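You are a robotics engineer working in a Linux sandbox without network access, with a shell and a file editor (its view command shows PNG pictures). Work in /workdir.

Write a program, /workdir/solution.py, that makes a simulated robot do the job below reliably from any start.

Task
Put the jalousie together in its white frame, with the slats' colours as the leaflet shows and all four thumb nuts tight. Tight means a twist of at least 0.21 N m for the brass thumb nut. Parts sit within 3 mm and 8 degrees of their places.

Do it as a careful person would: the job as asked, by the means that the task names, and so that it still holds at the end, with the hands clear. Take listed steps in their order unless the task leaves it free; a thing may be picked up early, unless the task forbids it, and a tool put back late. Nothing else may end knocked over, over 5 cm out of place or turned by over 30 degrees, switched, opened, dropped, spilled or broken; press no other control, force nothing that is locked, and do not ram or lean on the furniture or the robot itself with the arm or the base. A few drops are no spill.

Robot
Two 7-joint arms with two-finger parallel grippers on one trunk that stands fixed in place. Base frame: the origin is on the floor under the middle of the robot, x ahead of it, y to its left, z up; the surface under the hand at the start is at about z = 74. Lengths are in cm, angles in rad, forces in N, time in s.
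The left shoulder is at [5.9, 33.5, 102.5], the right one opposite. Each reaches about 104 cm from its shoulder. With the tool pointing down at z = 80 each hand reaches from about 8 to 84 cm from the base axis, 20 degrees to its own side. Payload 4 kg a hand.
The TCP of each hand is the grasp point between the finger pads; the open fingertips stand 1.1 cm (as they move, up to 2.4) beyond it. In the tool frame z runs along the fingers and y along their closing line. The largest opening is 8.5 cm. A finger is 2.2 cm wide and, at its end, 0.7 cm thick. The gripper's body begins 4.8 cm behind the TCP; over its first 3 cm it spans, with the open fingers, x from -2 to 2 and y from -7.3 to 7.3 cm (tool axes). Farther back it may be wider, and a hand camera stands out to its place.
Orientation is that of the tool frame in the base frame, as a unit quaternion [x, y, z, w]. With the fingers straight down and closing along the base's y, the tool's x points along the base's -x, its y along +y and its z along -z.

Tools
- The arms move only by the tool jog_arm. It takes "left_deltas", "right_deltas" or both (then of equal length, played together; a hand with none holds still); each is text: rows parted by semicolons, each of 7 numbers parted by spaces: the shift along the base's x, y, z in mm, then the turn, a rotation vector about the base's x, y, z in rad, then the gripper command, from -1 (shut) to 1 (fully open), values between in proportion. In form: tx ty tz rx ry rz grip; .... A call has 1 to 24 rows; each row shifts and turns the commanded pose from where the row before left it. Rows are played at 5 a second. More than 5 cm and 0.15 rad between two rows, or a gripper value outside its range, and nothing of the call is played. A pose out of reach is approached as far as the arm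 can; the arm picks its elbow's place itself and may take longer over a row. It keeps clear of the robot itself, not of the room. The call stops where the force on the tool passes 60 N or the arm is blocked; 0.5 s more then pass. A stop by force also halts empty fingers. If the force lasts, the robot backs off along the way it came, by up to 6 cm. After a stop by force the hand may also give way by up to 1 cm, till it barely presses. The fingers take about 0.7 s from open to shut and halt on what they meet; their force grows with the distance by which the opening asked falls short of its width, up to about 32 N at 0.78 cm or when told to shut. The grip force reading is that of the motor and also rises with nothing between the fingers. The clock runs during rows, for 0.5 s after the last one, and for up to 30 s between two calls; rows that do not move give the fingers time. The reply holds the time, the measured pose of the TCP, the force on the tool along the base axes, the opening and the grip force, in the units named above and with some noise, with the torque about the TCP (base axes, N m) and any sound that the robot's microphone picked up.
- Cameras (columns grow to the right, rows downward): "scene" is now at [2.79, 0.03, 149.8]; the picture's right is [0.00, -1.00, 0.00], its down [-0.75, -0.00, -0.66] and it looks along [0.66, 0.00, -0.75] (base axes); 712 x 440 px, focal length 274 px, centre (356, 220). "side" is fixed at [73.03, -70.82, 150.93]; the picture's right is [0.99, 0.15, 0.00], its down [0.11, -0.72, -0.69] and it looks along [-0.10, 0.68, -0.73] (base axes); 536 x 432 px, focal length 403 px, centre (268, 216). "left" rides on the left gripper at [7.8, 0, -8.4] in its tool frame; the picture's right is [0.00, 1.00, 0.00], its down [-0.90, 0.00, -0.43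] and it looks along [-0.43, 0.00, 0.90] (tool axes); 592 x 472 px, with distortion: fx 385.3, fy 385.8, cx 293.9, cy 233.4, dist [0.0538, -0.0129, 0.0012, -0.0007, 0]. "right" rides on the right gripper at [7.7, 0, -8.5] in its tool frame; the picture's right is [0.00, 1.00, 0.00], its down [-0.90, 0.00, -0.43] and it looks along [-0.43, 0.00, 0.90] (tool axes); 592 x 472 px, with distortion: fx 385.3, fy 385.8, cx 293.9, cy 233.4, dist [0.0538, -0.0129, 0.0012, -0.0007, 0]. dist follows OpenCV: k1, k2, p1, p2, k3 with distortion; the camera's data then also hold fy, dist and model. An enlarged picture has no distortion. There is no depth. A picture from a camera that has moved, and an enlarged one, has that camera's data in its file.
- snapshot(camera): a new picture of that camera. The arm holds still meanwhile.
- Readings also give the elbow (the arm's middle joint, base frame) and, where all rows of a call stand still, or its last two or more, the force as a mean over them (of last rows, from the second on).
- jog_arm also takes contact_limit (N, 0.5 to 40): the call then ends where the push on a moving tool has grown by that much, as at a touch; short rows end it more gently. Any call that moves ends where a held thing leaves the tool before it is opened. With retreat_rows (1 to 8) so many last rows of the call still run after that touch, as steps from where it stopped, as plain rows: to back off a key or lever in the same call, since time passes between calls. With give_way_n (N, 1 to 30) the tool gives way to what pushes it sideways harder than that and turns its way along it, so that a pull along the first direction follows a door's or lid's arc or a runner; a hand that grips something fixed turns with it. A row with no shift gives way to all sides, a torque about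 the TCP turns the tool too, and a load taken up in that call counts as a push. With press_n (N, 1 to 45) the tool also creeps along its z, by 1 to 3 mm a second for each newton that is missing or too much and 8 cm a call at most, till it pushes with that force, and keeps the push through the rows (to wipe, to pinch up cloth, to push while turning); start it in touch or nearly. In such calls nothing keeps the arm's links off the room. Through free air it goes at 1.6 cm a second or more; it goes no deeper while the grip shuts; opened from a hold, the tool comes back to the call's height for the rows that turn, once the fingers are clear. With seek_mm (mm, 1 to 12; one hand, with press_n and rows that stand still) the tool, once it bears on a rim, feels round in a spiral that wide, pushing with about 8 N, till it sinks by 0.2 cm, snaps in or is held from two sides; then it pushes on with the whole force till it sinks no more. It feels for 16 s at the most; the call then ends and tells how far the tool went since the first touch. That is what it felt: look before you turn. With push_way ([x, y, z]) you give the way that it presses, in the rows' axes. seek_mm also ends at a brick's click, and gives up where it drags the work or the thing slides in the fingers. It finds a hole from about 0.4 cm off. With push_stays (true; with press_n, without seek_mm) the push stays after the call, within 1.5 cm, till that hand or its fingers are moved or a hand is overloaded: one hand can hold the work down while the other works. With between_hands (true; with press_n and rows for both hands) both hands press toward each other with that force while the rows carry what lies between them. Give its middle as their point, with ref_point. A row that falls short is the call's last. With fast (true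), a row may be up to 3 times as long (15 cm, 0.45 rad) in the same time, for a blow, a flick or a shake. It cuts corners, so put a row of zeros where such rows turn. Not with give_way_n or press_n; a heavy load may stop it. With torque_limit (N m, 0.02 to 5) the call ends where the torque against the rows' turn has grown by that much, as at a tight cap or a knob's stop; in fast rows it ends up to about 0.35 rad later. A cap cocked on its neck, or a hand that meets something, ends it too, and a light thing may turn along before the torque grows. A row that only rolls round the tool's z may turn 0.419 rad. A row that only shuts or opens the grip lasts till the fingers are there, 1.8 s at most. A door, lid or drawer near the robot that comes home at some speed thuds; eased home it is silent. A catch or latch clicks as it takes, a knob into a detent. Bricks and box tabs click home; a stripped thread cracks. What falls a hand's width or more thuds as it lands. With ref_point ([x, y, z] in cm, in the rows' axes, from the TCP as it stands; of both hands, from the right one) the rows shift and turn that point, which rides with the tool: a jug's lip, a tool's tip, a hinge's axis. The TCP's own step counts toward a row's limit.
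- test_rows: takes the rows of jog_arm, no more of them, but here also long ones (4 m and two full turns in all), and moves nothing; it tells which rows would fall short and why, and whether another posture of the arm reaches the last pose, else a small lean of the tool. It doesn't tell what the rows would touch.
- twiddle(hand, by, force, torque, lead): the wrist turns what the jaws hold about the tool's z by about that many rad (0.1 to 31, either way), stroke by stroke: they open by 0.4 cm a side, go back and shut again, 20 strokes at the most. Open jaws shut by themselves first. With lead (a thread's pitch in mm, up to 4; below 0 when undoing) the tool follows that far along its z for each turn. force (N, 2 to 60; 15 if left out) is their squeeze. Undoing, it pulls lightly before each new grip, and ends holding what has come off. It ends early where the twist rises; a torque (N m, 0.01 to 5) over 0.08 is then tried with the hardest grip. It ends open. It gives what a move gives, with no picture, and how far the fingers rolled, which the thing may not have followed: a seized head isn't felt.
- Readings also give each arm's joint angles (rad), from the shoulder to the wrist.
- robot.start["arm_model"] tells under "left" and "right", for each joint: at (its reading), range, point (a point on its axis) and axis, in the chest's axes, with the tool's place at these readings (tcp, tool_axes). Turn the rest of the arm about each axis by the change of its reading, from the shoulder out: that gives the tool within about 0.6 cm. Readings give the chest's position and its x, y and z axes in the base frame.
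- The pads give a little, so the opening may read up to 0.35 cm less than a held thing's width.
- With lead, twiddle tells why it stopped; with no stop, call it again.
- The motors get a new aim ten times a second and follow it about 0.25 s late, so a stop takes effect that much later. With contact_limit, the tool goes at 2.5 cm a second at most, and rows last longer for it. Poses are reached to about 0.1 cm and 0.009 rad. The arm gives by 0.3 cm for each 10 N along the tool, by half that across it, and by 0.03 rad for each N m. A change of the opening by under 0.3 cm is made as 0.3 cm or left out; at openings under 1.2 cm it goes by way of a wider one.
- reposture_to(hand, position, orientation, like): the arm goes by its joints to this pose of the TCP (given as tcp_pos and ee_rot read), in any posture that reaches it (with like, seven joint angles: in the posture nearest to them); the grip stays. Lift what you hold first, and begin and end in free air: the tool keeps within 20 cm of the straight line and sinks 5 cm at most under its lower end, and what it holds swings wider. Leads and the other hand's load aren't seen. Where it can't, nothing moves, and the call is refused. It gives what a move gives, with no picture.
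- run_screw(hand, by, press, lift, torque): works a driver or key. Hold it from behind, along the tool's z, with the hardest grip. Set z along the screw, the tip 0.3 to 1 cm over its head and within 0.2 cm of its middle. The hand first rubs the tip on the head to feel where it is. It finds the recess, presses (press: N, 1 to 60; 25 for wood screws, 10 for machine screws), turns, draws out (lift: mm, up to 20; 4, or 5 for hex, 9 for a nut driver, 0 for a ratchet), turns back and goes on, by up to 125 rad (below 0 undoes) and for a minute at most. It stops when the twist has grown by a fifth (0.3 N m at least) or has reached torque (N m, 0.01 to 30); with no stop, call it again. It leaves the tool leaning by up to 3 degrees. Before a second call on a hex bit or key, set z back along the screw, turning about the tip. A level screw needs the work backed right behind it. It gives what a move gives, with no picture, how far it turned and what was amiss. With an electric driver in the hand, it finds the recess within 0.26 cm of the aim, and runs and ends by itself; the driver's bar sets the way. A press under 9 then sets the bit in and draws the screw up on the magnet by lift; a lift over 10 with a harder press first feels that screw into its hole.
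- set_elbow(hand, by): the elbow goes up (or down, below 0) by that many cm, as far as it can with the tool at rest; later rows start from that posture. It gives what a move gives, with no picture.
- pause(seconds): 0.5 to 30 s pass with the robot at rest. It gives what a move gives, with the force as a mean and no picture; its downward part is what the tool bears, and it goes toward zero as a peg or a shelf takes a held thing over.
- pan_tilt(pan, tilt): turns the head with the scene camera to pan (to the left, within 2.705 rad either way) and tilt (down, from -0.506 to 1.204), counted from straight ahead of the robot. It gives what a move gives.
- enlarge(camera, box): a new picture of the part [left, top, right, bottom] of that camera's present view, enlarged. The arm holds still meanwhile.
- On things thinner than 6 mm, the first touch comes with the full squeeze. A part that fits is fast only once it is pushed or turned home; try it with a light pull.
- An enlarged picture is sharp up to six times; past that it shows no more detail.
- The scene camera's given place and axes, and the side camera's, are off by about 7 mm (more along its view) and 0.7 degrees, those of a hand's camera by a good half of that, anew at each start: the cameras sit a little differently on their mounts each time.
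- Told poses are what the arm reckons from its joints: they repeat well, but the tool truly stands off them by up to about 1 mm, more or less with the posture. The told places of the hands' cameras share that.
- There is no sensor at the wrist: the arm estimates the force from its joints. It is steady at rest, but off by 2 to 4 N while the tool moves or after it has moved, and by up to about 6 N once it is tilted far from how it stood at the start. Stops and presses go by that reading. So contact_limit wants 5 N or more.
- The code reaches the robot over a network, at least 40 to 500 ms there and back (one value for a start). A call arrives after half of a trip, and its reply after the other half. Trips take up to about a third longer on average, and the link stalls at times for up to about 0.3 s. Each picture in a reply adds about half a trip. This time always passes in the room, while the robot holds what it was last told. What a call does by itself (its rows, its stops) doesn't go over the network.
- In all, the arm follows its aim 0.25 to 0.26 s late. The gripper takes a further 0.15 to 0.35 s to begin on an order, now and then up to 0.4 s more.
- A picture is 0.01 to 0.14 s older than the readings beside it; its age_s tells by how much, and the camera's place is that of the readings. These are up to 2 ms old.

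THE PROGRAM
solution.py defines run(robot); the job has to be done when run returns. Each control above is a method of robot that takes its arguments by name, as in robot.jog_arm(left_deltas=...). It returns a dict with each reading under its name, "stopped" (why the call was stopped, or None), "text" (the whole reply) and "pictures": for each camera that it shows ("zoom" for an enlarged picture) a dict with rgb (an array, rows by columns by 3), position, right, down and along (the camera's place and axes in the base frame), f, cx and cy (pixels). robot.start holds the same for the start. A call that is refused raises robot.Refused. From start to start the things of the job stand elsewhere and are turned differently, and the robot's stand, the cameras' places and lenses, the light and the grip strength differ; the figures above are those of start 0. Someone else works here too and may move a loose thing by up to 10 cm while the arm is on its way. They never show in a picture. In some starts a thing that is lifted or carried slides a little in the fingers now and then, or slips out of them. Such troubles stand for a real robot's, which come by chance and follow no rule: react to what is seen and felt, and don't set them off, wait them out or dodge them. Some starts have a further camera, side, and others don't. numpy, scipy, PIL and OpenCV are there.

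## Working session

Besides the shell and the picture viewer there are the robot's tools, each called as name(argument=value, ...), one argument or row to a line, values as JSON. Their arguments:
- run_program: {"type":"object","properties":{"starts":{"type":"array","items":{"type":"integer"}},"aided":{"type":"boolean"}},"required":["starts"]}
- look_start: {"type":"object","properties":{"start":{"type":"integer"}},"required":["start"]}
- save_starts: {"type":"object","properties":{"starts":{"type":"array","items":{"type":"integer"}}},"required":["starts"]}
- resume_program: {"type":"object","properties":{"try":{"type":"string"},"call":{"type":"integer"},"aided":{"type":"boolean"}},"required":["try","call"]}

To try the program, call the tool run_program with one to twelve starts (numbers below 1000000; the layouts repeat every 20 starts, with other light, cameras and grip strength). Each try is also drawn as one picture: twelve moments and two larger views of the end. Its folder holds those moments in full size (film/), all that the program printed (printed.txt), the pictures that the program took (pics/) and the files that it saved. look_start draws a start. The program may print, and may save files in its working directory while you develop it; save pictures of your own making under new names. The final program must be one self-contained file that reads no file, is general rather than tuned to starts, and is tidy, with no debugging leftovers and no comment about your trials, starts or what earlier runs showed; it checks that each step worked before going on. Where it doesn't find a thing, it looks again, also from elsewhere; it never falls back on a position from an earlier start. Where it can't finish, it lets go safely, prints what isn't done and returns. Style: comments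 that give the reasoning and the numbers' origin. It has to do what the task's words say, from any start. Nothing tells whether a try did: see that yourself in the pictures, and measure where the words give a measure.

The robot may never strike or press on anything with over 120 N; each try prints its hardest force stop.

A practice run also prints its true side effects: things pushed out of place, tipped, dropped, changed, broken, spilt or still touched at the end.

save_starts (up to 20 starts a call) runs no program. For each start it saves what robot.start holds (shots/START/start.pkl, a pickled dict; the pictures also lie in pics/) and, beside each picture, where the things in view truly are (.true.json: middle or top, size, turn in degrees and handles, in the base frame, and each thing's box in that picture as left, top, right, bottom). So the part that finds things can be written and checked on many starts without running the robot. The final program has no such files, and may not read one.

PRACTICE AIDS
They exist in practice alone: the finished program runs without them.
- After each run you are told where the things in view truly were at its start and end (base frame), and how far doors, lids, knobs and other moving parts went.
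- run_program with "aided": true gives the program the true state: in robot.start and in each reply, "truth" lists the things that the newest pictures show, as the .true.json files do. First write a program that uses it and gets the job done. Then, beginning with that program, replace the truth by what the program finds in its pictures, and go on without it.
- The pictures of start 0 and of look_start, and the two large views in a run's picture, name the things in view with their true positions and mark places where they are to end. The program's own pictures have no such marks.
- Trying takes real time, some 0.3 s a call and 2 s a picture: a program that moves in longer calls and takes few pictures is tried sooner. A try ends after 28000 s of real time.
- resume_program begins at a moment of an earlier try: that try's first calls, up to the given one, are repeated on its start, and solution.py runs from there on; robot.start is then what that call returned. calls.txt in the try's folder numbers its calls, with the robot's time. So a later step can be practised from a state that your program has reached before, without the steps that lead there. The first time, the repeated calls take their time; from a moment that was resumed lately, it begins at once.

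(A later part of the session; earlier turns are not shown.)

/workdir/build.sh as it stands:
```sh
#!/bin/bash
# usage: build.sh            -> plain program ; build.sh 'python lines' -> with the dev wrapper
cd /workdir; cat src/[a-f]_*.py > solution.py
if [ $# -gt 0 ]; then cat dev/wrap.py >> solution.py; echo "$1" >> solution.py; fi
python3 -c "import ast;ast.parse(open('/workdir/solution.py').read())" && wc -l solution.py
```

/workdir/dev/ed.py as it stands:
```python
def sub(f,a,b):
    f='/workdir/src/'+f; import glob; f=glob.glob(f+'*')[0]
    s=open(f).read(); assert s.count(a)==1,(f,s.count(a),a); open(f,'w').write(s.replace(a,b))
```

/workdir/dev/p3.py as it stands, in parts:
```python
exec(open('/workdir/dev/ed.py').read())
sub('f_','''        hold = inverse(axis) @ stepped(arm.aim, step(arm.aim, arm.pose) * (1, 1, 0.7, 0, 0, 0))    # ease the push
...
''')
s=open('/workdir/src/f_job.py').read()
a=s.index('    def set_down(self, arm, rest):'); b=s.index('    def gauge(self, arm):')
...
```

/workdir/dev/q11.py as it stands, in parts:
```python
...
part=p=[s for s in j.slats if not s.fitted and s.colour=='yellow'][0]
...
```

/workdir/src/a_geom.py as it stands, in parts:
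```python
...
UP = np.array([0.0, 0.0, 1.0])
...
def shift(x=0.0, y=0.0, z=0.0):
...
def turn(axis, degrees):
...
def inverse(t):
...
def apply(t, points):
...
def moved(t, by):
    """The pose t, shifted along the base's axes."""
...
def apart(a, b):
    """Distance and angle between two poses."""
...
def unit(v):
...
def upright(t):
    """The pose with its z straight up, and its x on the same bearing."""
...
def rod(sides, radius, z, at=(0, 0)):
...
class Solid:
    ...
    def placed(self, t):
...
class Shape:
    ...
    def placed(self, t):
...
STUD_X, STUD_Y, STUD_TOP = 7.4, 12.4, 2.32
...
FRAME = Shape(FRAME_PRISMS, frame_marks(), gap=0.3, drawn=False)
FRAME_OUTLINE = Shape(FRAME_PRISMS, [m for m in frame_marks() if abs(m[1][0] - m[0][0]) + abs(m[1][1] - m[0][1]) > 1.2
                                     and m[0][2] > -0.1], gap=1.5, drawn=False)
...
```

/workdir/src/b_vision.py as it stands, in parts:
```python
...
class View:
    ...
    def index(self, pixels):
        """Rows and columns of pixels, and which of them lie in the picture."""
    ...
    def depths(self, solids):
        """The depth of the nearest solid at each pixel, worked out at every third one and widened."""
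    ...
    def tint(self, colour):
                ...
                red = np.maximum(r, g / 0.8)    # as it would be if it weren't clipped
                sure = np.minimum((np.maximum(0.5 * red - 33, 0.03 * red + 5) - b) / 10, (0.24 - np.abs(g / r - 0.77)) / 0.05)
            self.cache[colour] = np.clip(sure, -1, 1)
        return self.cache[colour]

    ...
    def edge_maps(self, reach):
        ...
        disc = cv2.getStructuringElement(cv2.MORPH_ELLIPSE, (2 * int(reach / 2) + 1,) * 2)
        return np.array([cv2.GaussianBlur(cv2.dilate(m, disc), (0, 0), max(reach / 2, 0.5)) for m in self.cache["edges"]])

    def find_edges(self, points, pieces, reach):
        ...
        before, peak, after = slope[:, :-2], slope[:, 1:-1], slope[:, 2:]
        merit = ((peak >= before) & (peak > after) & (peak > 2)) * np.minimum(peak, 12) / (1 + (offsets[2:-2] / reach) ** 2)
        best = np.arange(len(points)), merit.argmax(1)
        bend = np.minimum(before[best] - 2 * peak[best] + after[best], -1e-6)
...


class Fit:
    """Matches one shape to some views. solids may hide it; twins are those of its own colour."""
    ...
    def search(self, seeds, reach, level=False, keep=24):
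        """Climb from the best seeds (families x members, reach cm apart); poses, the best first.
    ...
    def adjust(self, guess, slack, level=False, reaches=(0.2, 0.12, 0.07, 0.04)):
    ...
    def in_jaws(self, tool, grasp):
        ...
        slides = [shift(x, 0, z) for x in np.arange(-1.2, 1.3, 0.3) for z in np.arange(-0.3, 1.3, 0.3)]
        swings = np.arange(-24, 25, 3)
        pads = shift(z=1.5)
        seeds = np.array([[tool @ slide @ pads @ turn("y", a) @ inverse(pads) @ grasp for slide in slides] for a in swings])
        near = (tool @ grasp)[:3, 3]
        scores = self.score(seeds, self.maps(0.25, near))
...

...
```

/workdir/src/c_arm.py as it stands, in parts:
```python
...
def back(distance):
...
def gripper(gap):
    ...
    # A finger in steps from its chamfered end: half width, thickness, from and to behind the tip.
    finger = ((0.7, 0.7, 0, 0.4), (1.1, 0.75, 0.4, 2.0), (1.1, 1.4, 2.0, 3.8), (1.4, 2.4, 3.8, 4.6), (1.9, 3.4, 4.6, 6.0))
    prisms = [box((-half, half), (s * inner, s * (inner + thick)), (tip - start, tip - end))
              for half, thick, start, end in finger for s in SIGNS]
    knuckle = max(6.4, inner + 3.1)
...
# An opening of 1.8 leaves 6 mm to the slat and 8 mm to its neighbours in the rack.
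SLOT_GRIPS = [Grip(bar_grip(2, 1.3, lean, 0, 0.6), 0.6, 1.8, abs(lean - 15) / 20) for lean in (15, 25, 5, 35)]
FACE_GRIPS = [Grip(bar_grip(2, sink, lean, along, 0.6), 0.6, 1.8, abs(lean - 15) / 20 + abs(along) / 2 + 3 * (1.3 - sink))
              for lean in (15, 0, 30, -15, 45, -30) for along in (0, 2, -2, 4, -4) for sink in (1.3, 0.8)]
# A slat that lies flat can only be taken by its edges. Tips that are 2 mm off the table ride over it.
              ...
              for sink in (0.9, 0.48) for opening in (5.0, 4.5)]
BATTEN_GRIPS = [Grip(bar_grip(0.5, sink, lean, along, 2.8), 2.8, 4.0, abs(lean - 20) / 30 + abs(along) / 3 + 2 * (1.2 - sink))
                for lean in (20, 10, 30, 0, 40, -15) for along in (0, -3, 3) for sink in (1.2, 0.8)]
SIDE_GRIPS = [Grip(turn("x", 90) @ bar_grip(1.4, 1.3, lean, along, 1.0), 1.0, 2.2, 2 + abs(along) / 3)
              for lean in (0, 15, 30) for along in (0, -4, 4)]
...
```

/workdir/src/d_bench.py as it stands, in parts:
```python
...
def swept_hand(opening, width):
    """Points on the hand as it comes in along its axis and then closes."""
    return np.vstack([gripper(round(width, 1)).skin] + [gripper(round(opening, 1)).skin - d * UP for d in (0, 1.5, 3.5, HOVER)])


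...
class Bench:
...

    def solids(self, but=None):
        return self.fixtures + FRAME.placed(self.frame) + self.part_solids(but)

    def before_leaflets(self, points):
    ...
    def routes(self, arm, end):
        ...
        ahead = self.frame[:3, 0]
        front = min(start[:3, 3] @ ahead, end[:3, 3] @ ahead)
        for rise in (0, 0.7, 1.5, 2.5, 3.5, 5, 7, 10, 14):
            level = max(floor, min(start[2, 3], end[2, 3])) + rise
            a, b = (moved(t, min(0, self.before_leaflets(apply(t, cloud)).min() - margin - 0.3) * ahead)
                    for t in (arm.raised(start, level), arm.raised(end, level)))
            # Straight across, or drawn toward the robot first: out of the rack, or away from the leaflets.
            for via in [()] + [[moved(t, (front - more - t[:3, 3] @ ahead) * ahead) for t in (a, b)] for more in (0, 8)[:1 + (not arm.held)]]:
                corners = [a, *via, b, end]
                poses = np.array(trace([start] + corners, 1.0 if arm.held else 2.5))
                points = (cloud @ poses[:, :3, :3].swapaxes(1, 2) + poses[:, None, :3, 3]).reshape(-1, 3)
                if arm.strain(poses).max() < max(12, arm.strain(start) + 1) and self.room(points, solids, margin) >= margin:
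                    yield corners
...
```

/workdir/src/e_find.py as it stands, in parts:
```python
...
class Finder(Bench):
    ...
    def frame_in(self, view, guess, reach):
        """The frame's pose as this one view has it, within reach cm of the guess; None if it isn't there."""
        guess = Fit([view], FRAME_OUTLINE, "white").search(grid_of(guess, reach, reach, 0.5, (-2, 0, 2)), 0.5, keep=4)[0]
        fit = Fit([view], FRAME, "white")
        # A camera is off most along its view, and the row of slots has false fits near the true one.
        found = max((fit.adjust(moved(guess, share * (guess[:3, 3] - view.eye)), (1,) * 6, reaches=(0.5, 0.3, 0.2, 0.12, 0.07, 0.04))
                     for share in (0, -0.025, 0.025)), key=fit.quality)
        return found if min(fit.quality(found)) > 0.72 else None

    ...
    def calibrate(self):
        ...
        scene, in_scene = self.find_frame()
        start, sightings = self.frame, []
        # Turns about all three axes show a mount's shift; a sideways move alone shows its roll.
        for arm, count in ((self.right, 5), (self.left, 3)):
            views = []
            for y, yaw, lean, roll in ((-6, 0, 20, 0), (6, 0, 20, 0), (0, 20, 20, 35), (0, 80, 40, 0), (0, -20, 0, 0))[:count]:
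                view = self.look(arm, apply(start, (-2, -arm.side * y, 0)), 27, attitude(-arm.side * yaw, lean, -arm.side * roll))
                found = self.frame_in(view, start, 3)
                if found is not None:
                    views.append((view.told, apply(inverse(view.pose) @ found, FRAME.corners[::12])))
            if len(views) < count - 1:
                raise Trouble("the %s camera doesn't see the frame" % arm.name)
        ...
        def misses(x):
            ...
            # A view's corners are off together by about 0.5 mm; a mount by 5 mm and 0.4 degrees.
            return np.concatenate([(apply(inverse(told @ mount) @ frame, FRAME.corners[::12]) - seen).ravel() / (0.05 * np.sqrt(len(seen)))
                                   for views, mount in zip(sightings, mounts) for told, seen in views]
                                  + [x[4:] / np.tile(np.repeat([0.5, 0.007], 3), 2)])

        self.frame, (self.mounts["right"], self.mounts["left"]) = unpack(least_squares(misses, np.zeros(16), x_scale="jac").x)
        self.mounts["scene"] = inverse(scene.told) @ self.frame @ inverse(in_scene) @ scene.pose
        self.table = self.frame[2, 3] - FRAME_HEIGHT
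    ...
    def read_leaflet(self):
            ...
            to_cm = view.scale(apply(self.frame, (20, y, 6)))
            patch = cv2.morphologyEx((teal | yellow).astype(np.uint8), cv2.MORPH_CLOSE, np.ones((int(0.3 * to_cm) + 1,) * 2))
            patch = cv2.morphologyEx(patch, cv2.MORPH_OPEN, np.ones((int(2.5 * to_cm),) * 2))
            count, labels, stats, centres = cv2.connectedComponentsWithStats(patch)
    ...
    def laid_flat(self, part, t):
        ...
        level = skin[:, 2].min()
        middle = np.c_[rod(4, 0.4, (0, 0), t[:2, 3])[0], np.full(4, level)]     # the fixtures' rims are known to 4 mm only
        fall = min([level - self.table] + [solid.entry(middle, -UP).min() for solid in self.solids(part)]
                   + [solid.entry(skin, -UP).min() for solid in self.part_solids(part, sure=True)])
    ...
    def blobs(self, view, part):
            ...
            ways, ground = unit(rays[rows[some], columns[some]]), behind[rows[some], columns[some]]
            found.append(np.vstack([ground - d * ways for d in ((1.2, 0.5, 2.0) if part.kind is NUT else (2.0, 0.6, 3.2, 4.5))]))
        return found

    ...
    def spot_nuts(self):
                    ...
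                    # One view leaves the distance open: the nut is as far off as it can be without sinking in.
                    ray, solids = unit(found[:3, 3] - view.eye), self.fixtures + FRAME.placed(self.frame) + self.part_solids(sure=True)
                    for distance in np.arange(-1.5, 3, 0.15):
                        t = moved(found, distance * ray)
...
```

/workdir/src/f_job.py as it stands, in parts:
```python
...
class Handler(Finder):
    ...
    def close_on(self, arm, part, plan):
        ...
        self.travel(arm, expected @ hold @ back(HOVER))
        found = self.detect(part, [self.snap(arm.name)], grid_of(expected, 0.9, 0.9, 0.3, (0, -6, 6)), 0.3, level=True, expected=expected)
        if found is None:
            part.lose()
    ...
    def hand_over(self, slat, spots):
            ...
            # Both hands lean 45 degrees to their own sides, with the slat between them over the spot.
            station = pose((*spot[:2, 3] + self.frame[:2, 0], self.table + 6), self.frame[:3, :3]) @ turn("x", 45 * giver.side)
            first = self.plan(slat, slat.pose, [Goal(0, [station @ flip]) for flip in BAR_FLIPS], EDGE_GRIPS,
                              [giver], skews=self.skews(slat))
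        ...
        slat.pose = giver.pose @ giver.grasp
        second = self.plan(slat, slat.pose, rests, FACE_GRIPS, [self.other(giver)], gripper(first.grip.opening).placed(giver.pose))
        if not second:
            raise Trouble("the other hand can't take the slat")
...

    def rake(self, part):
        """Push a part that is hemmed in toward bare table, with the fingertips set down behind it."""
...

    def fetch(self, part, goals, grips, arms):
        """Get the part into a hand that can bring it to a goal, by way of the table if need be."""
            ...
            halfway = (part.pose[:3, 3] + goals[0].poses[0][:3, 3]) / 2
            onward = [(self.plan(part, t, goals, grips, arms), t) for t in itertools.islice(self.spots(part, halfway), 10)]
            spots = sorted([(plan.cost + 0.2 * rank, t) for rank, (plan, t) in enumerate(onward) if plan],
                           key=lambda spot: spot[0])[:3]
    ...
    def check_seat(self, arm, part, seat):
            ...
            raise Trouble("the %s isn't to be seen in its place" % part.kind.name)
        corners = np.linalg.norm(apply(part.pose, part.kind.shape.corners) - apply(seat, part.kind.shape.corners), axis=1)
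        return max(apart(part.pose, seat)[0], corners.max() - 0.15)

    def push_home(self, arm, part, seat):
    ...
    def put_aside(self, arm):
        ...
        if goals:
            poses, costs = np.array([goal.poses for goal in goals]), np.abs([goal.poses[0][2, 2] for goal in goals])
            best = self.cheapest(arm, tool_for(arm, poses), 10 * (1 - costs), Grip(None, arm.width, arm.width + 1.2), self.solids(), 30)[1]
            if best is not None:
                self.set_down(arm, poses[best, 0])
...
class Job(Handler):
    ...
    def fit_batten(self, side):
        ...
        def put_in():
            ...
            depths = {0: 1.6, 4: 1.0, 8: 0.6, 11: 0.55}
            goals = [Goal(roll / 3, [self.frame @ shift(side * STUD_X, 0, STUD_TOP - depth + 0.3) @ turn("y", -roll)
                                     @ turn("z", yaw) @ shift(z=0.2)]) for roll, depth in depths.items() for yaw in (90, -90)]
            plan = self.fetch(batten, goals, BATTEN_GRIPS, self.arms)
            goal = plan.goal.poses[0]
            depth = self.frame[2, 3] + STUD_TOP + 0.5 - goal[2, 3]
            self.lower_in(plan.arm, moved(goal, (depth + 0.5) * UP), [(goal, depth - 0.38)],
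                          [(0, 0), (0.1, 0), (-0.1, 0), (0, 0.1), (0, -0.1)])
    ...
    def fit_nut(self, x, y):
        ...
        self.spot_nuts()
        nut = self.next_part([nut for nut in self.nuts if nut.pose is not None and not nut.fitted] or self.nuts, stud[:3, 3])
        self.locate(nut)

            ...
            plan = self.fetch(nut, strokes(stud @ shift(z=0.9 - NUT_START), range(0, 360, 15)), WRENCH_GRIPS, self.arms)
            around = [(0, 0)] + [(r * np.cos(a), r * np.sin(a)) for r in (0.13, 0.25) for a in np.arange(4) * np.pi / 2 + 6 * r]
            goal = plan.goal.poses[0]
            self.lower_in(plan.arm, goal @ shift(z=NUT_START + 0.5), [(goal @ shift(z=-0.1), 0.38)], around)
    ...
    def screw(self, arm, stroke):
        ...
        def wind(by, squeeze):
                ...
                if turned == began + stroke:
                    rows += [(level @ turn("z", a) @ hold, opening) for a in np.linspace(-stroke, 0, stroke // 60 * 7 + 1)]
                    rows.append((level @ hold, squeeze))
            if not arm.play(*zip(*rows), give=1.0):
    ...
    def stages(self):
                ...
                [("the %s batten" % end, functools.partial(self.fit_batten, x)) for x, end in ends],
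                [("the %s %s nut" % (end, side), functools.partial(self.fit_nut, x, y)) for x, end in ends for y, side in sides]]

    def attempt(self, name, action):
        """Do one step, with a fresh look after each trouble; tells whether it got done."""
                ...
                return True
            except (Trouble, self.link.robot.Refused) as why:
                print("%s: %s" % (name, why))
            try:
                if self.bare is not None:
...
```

```bash
cd /workdir && cp -r src /tmp/src_before_tidy && cat > dev/tmp.py <<'E'
exec(open('dev/ed.py').read())
# vision
sub('b_','''                sure = np.minimum((np.maximum(0.5 * red - 33, 0.03 * red + 5) - b) / 10, (0.24 - np.abs(g / r - 0.77)) / 0.05)
''','''                most_blue = np.maximum(0.5 * red - 33, 0.03 * red + 5)
                sure = np.minimum((most_blue - b) / 10, (0.24 - np.abs(g / r - 0.77)) / 0.05)
''')
sub('b_','''        return np.array([cv2.GaussianBlur(cv2.dilate(m, disc), (0, 0), max(reach / 2, 0.5)) for m in self.cache["edges"]])
''','''        blur = max(reach / 2, 0.5)
        return np.array([cv2.GaussianBlur(cv2.dilate(edges, disc), (0, 0), blur) for edges in self.cache["edges"]])
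''')
sub('b_','''        merit = ((peak >= before) & (peak > after) & (peak > 2)) * np.minimum(peak, 12) / (1 + (offsets[2:-2] / reach) ** 2)
''','''        is_edge = (peak >= before) & (peak > after) & (peak > 2)        # twice the grain
        merit = is_edge * np.minimum(peak, 12) / (1 + (offsets[2:-2] / reach) ** 2)
''')
sub('b_','''        swings = np.arange(-24, 25, 3)
        pads = shift(z=1.5)
        seeds = np.array([[tool @ slide @ pads @ turn("y", a) @ inverse(pads) @ grasp for slide in slides] for a in swings])
''','''        swings = [shift(z=1.5) @ turn("y", a) @ shift(z=-1.5) for a in range(-24, 25, 3)]       # about the pads
        seeds = np.array([[tool @ slide @ swing @ grasp for slide in slides] for swing in swings])
''')
# arms
sub('c_','''    finger = ((0.7, 0.7, 0, 0.4), (1.1, 0.75, 0.4, 2.0), (1.1, 1.4, 2.0, 3.8), (1.4, 2.4, 3.8, 4.6), (1.9, 3.4, 4.6, 6.0))
''','''    finger = ((0.7, 0.7, 0, 0.4), (1.1, 0.75, 0.4, 2.0), (1.1, 1.4, 2.0, 3.8),
              (1.4, 2.4, 3.8, 4.6), (1.9, 3.4, 4.6, 6.0))
''')
sub('c_','''0.6), 0.6, 1.8, abs(lean - 15) / 20 + abs(along) / 2 + 3 * (1.3 - sink))
''','''0.6), 0.6, 1.8,
                   abs(lean - 15) / 20 + abs(along) / 2 + 3 * (1.3 - sink))
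''')
sub('c_','''2.8), 2.8, 4.0, abs(lean - 20) / 30 + abs(along) / 3 + 2 * (1.2 - sink))
''','''2.8), 2.8, 4.0,
                     abs(lean - 20) / 30 + abs(along) / 3 + 2 * (1.2 - sink))
''')
# bench
sub('d_','''    return np.vstack([gripper(round(width, 1)).skin] + [gripper(round(opening, 1)).skin - d * UP for d in (0, 1.5, 3.5, HOVER)])
''','''    coming = [gripper(round(opening, 1)).skin - distance * UP for distance in (0, 1.5, 3.5, HOVER)]
    return np.vstack([gripper(round(width, 1)).skin] + coming)
''')
sub('d_','''            for via in [()] + [[moved(t, (front - more - t[:3, 3] @ ahead) * ahead) for t in (a, b)] for more in (0, 8)[:1 + (not arm.held)]]:
''','''            detours = [[moved(t, (line - t[:3, 3] @ ahead) * ahead) for t in (a, b)] for line in lines]
            for via in [[]] + detours:
''')
sub('d_','''        front = min(start[:3, 3] @ ahead, end[:3, 3] @ ahead)
''','''        front = min(start[:3, 3] @ ahead, end[:3, 3] @ ahead)
        lines = [front] if arm.held else [front, front - 8]     # a held part stays over the table
        most_strain = max(12, arm.strain(start) + 1)
''')
sub('d_','''arm.strain(poses).max() < max(12, arm.strain(start) + 1) and''','''arm.strain(poses).max() < most_strain and''')
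# finding
sub('e_','''        guess = Fit([view], FRAME_OUTLINE, "white").search(grid_of(guess, reach, reach, 0.5, (-2, 0, 2)), 0.5, keep=4)[0]
''','''        seeds = grid_of(guess, reach, reach, 0.5, (-2, 0, 2))
        guess = Fit([view], FRAME_OUTLINE, "white").search(seeds, 0.5, keep=4)[0]
''')
sub('e_','''        found = max((fit.adjust(moved(guess, share * (guess[:3, 3] - view.eye)), (1,) * 6, reaches=(0.5, 0.3, 0.2, 0.12, 0.07, 0.04))
                     for share in (0, -0.025, 0.025)), key=fit.quality)
''','''        starts = [moved(guess, share * (guess[:3, 3] - view.eye)) for share in (0, -0.025, 0.025)]
        reaches = (0.5, 0.3, 0.2, 0.12, 0.07, 0.04)
        found = max((fit.adjust(start, (1,) * 6, reaches=reaches) for start in starts), key=fit.quality)
''')
sub('e_','''        for arm, count in ((self.right, 5), (self.left, 3)):
            views = []
            for y, yaw, lean, roll in ((-6, 0, 20, 0), (6, 0, 20, 0), (0, 20, 20, 35), (0, 80, 40, 0), (0, -20, 0, 0))[:count]:
                view = self.look(arm, apply(start, (-2, -arm.side * y, 0)), 27, attitude(-arm.side * yaw, lean, -arm.side * roll))
''','''        looks = ((-6, 0, 20, 0), (6, 0, 20, 0), (0, 20, 20, 35), (0, 80, 40, 0), (0, -20, 0, 0))
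        for arm, count in ((self.right, 5), (self.left, 3)):
            views, mirror = [], -arm.side
            for y, yaw, lean, roll in looks[:count]:
                wish = attitude(mirror * yaw, lean, mirror * roll)
                view = self.look(arm, apply(start, (-2, mirror * y, 0)), 27, wish)
''')
sub('e_','''                    views.append((view.told, apply(inverse(view.pose) @ found, FRAME.corners[::12])))
''','''                    views.append((view.told, apply(inverse(view.pose) @ found, corners)))
''')
sub('e_','''        start, sightings = self.frame, []
''','''        start, corners, sightings = self.frame, FRAME.corners[::12], []
''')
sub('e_','''            return np.concatenate([(apply(inverse(told @ mount) @ frame, FRAME.corners[::12]) - seen).ravel() / (0.05 * np.sqrt(len(seen)))
                                   for views, mount in zip(sightings, mounts) for told, seen in views]
                                  + [x[4:] / np.tile(np.repeat([0.5, 0.007], 3), 2)])

        self.frame, (self.mounts["right"], self.mounts["left"]) = unpack(least_squares(misses, np.zeros(16), x_scale="jac").x)
''','''            off = [apply(inverse(told @ mount) @ frame, corners) - seen
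                   for views, mount in zip(sightings, mounts) for told, seen in views]
            return np.r_[np.ravel(off) / (0.05 * np.sqrt(len(corners))), x[4:] / np.tile(np.repeat([0.5, 0.007], 3), 2)]

        best = least_squares(misses, np.zeros(16), x_scale="jac").x
        self.frame, (self.mounts["right"], self.mounts["left"]) = unpack(best)
''')
sub('e_','''            patch = cv2.morphologyEx((teal | yellow).astype(np.uint8), cv2.MORPH_CLOSE, np.ones((int(0.3 * to_cm) + 1,) * 2))
''','''            # The stripes are parted by thin lines; all other coloured drawings are under 2.5 cm wide.
            patch = (teal | yellow).astype(np.uint8)
            patch = cv2.morphologyEx(patch, cv2.MORPH_CLOSE, np.ones((int(0.3 * to_cm) + 1,) * 2))
''')
sub('e_','''        middle = np.c_[rod(4, 0.4, (0, 0), t[:2, 3])[0], np.full(4, level)]     # the fixtures' rims are known to 4 mm only
''','''        # The fixtures' rims are known to 4 mm only, so just what is under its middle counts of them.
        middle = np.c_[rod(4, 0.4, (0, 0), t[:2, 3])[0], np.full(4, level)]
''')
sub('e_','''            found.append(np.vstack([ground - d * ways for d in ((1.2, 0.5, 2.0) if part.kind is NUT else (2.0, 0.6, 3.2, 4.5))]))
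''','''            distances = (1.2, 0.5, 2.0) if part.kind is NUT else (2.0, 0.6, 3.2, 4.5)
            found.append(np.vstack([ground - distance * ways for distance in distances]))
''')
sub('e_','''                    ray, solids = unit(found[:3, 3] - view.eye), self.fixtures + FRAME.placed(self.frame) + self.part_solids(sure=True)
''','''                    ray, solids = unit(found[:3, 3] - view.eye), self.solids(sure=True)
''')
sub('d_','''    def solids(self, but=None):
        return self.fixtures + FRAME.placed(self.frame) + self.part_solids(but)
''','''    def solids(self, but=None, sure=False):
        return self.fixtures + FRAME.placed(self.frame) + self.part_solids(but, sure=sure)
''')
# handling
sub('f_','''        found = self.detect(part, [self.snap(arm.name)], grid_of(expected, 0.9, 0.9, 0.3, (0, -6, 6)), 0.3, level=True, expected=expected)
''','''        seeds = grid_of(expected, 0.9, 0.9, 0.3, (0, -6, 6))
        found = self.detect(part, [self.snap(arm.name)], seeds, 0.3, level=True, expected=expected)
''')
sub('f_','''            station = pose((*spot[:2, 3] + self.frame[:2, 0], self.table + 6), self.frame[:3, :3]) @ turn("x", 45 * giver.side)
''','''            station = pose((*spot[:2, 3], self.table + 6), self.frame[:3, :3]) @ shift(x=1) @ turn("x", 45 * giver.side)
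''')
sub('f_','''        second = self.plan(slat, slat.pose, rests, FACE_GRIPS, [self.other(giver)], gripper(first.grip.opening).placed(giver.pose))
''','''        hand = gripper(first.grip.opening).placed(giver.pose)
        second = self.plan(slat, slat.pose, rests, FACE_GRIPS, [self.other(giver)], hand)
''')
s=open('src/f_job.py').read()
a=s.index('    def rake(self, part):'); b=s.index('    def fetch(self')
s=s[:a]+'''    def slides(self, part):
        """Distances and ways by which the part can slide to where a grip fits; toward bare table first."""
        def merit(slide):
            return min(4, *self.bare_around([part.pose[:3, 3] + slide[0] * slide[1]])) - 0.1 * slide[0]

        solids, skin = self.solids(part), apply(part.pose, part.kind.shape.skin) + 0.2 * UP
        snug = min([0] + [solid.distance(skin).min() for solid in solids]) - 0.1
        # A bar goes straight only when it is pushed along or across.
        ways = [(upright(part.pose) @ turn("z", yaw))[:3, 0] for yaw in range(0, 360, 30 if part.kind is NUT else 90)]
        for distance, way in sorted(itertools.product((2, 4, 7, 10, 13), ways), key=merit, reverse=True):
            end, swept = moved(part.pose, distance * way), skin + np.outer(np.arange(distance + 2), way)[:, None]
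            x, y, _ = apply(inverse(self.frame), end[:3, 3])
            # It stays 5 cm from the table's edge, and among the things that are modelled.
            if (x > -15.5 and abs(y) < 42 and self.before_leaflets(swept).min() > 0
                    and min(solid.distance(swept).min() for solid in solids) > snug
                    and any(self.pick(arm, part, end, grip, SKEWS, solids)
                            for arm in self.arms for grip in ALL_GRIPS[part.kind.name])):
                yield distance, way

    def rake(self, part):
        """Push a part that is hemmed in out into the open, with the fingertips set down behind it."""
        middle, corners = part.pose[:3, 3], apply(part.pose, part.kind.shape.corners)
        for distance, way in self.slides(part):
            behind = middle + (((corners - middle) @ way).min() - 2) * way
            # The tips ride over a thin part unless they brush what it lies on.
            points = [np.r_[(behind + aside * np.cross(UP, way))[:2], z]
                      for z in (corners[:, 2].min() + 0.1, self.table + 0.1, middle[2] - 0.2)
                      for aside in (0, 0.6, -0.6, 1.2, -1.2)]
            touch = self.fingertips_at(part, points, np.outer(np.linspace(0, distance + 1, 8), way))
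            if touch:
                arm, tool = touch
                self.park(self.other(arm))
                arm.jaws(0)
                self.travel(arm, tool @ back(HOVER))
                arm.move(tool @ back(2.5))
                part.sure = False
                if arm.feel(tool @ back(-0.15), limit=6) < 0.5:
                    short = arm.feel(moved(arm.pose, (distance + 1) * way), limit=15, pace=0.4)
                    part.pose = moved(part.pose, max(0, distance - short) * way)
                arm.move(moved(arm.aim, -0.3 * way), moved(arm.aim @ back(HOVER), -0.3 * way), pace=1.0)
                return arm.jaws(WIDE / 2)

'''+s[b:]
open('src/f_job.py','w').write(s)
sub('f_','''            onward = [(self.plan(part, t, goals, grips, arms), t) for t in itertools.islice(self.spots(part, halfway), 10)]
''','''            free = itertools.islice(self.spots(part, halfway), 10)
            onward = [(self.plan(part, t, goals, grips, arms), t) for t in free]
''')
sub('f_','''        corners = np.linalg.norm(apply(part.pose, part.kind.shape.corners) - apply(seat, part.kind.shape.corners), axis=1)
        return max(apart(part.pose, seat)[0], corners.max() - 0.15)
''','''        off = apply(part.pose, part.kind.shape.corners) - apply(seat, part.kind.shape.corners)
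        return max(apart(part.pose, seat)[0], np.linalg.norm(off, axis=1).max() - 0.15)     # ends are seen less well
''')
sub('f_','''            poses, costs = np.array([goal.poses for goal in goals]), np.abs([goal.poses[0][2, 2] for goal in goals])
            best = self.cheapest(arm, tool_for(arm, poses), 10 * (1 - costs), Grip(None, arm.width, arm.width + 1.2), self.solids(), 30)[1]
''','''            poses, grip = np.array([goal.poses for goal in goals]), Grip(None, arm.width, arm.width + 1.2)
            costs = 10 * (1 - np.abs(poses[:, 0, 2, 2]))
            best = self.cheapest(arm, tool_for(arm, poses), costs, grip, self.solids(), 30)[1]
''')
sub('f_','''            goals = [Goal(roll / 3, [self.frame @ shift(side * STUD_X, 0, STUD_TOP - depth + 0.3) @ turn("y", -roll)
                                     @ turn("z", yaw) @ shift(z=0.2)]) for roll, depth in depths.items() for yaw in (90, -90)]
''','''            tips = self.frame @ shift(side * STUD_X, 0, STUD_TOP)
            goals = [Goal(roll / 3, [tips @ shift(z=0.3 - depth) @ turn("y", -roll) @ turn("z", yaw) @ shift(z=0.2)])
                     for roll, depth in depths.items() for yaw in (90, -90)]
''')
sub('f_','''            depth = self.frame[2, 3] + STUD_TOP + 0.5 - goal[2, 3]
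''','''            depth = tips[2, 3] + 0.5 - goal[2, 3]
''')
sub('f_','''        nut = self.next_part([nut for nut in self.nuts if nut.pose is not None and not nut.fitted] or self.nuts, stud[:3, 3])
''','''        in_sight = [nut for nut in self.nuts if nut.pose is not None and not nut.fitted]
        nut = self.next_part(in_sight or self.nuts, stud[:3, 3])
''')
sub('f_','''            around = [(0, 0)] + [(r * np.cos(a), r * np.sin(a)) for r in (0.13, 0.25) for a in np.arange(4) * np.pi / 2 + 6 * r]
''','''            around = [(0, 0), *rod(4, 0.13, (0, 0))[0] @ turn("z", 45)[:2, :2], *rod(4, 0.25, (0, 0))[0]]
''')
sub('f_','''                    rows += [(level @ turn("z", a) @ hold, opening) for a in np.linspace(-stroke, 0, stroke // 60 * 7 + 1)]
''','''                    way_back = np.linspace(-stroke, 0, stroke // 60 * 7 + 1)
                    rows += [(level @ turn("z", a) @ hold, opening) for a in way_back]
''')
sub('f_','''                [("the %s %s nut" % (end, side), functools.partial(self.fit_nut, x, y)) for x, end in ends for y, side in sides]]
''','''                [("the %s %s nut" % (end, side), functools.partial(self.fit_nut, x, y))
                 for x, end in ends for y, side in sides]]
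''')
sub('f_','''            except (Trouble, self.link.robot.Refused) as why:
                print("%s: %s" % (name, why))
''','''            except Exception as why:        # a refusal or a fit without data must not leave a part in the hand
                print("%s: %s" % (name, why))
''')
sub('f_','''            except (Trouble, self.link.robot.Refused) as why:
                print("while making room:", why)
''','''            except Exception as why:
                print("while making room:", why)
''')
E
python3 dev/tmp.py; awk 'length>120 {print FILENAME":"FNR": "$0}' src/*.py; ./build.sh; cat dev/q11.py | head -5
```

```text
1935 solution.py
exec(open('/workdir/dev/t.py').read())
j=state('018_start21','s07')
part=p=[s for s in j.slats if not s.fitted and s.colour=='yellow'][0]
p.pose=shift(64.4,10.23,74.95)@turn('x',60)
solids=j.solids(p); skin=apply(p.pose,p.kind.shape.skin)+0.2*UP
```

```bash
cd /workdir && ./build.sh && wc -l solution.py && python -m pyflakes solution.py 2>&1 | head; ls runs | tail -5; cat dev/q11.py
```

```text
1935 solution.py
1935 solution.py
python3.13: No module named pyflakes
024_start45
024_start52
024_start59
025_start12
025_start19
exec(open('/workdir/dev/t.py').read())
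j=state('018_start21','s07')
part=p=[s for s in j.slats if not s.fitted and s.colour=='yellow'][0]
p.pose=shift(64.4,10.23,74.95)@turn('x',60)
solids=j.solids(p); skin=apply(p.pose,p.kind.shape.skin)+0.2*UP
for d in (2,4,6,7,8,9,10,12):
    e=moved(p.pose,(-d,0,0)); r=[(a.name,g.width,round(x[0],1)) for a in j.arms for g in ALL_GRIPS['slat'] for x in [j.pick(a,p,e,g,SKEWS,solids)] if x]
    print(d,r[:6])
class Done(Exception): pass
old=Handler.fingertip_on
def f(s,part,points,ways,arms):
    r=old(s,part,points,ways,arms); print(points,ways[-1],r and (r[0].name,show(r[1])),time.time()-t0)
    if r: raise Done
Handler.fingertip_on=f
t0=time.time()
try: j.drag(p)
except Done: pass
print(time.time()-t0)
```

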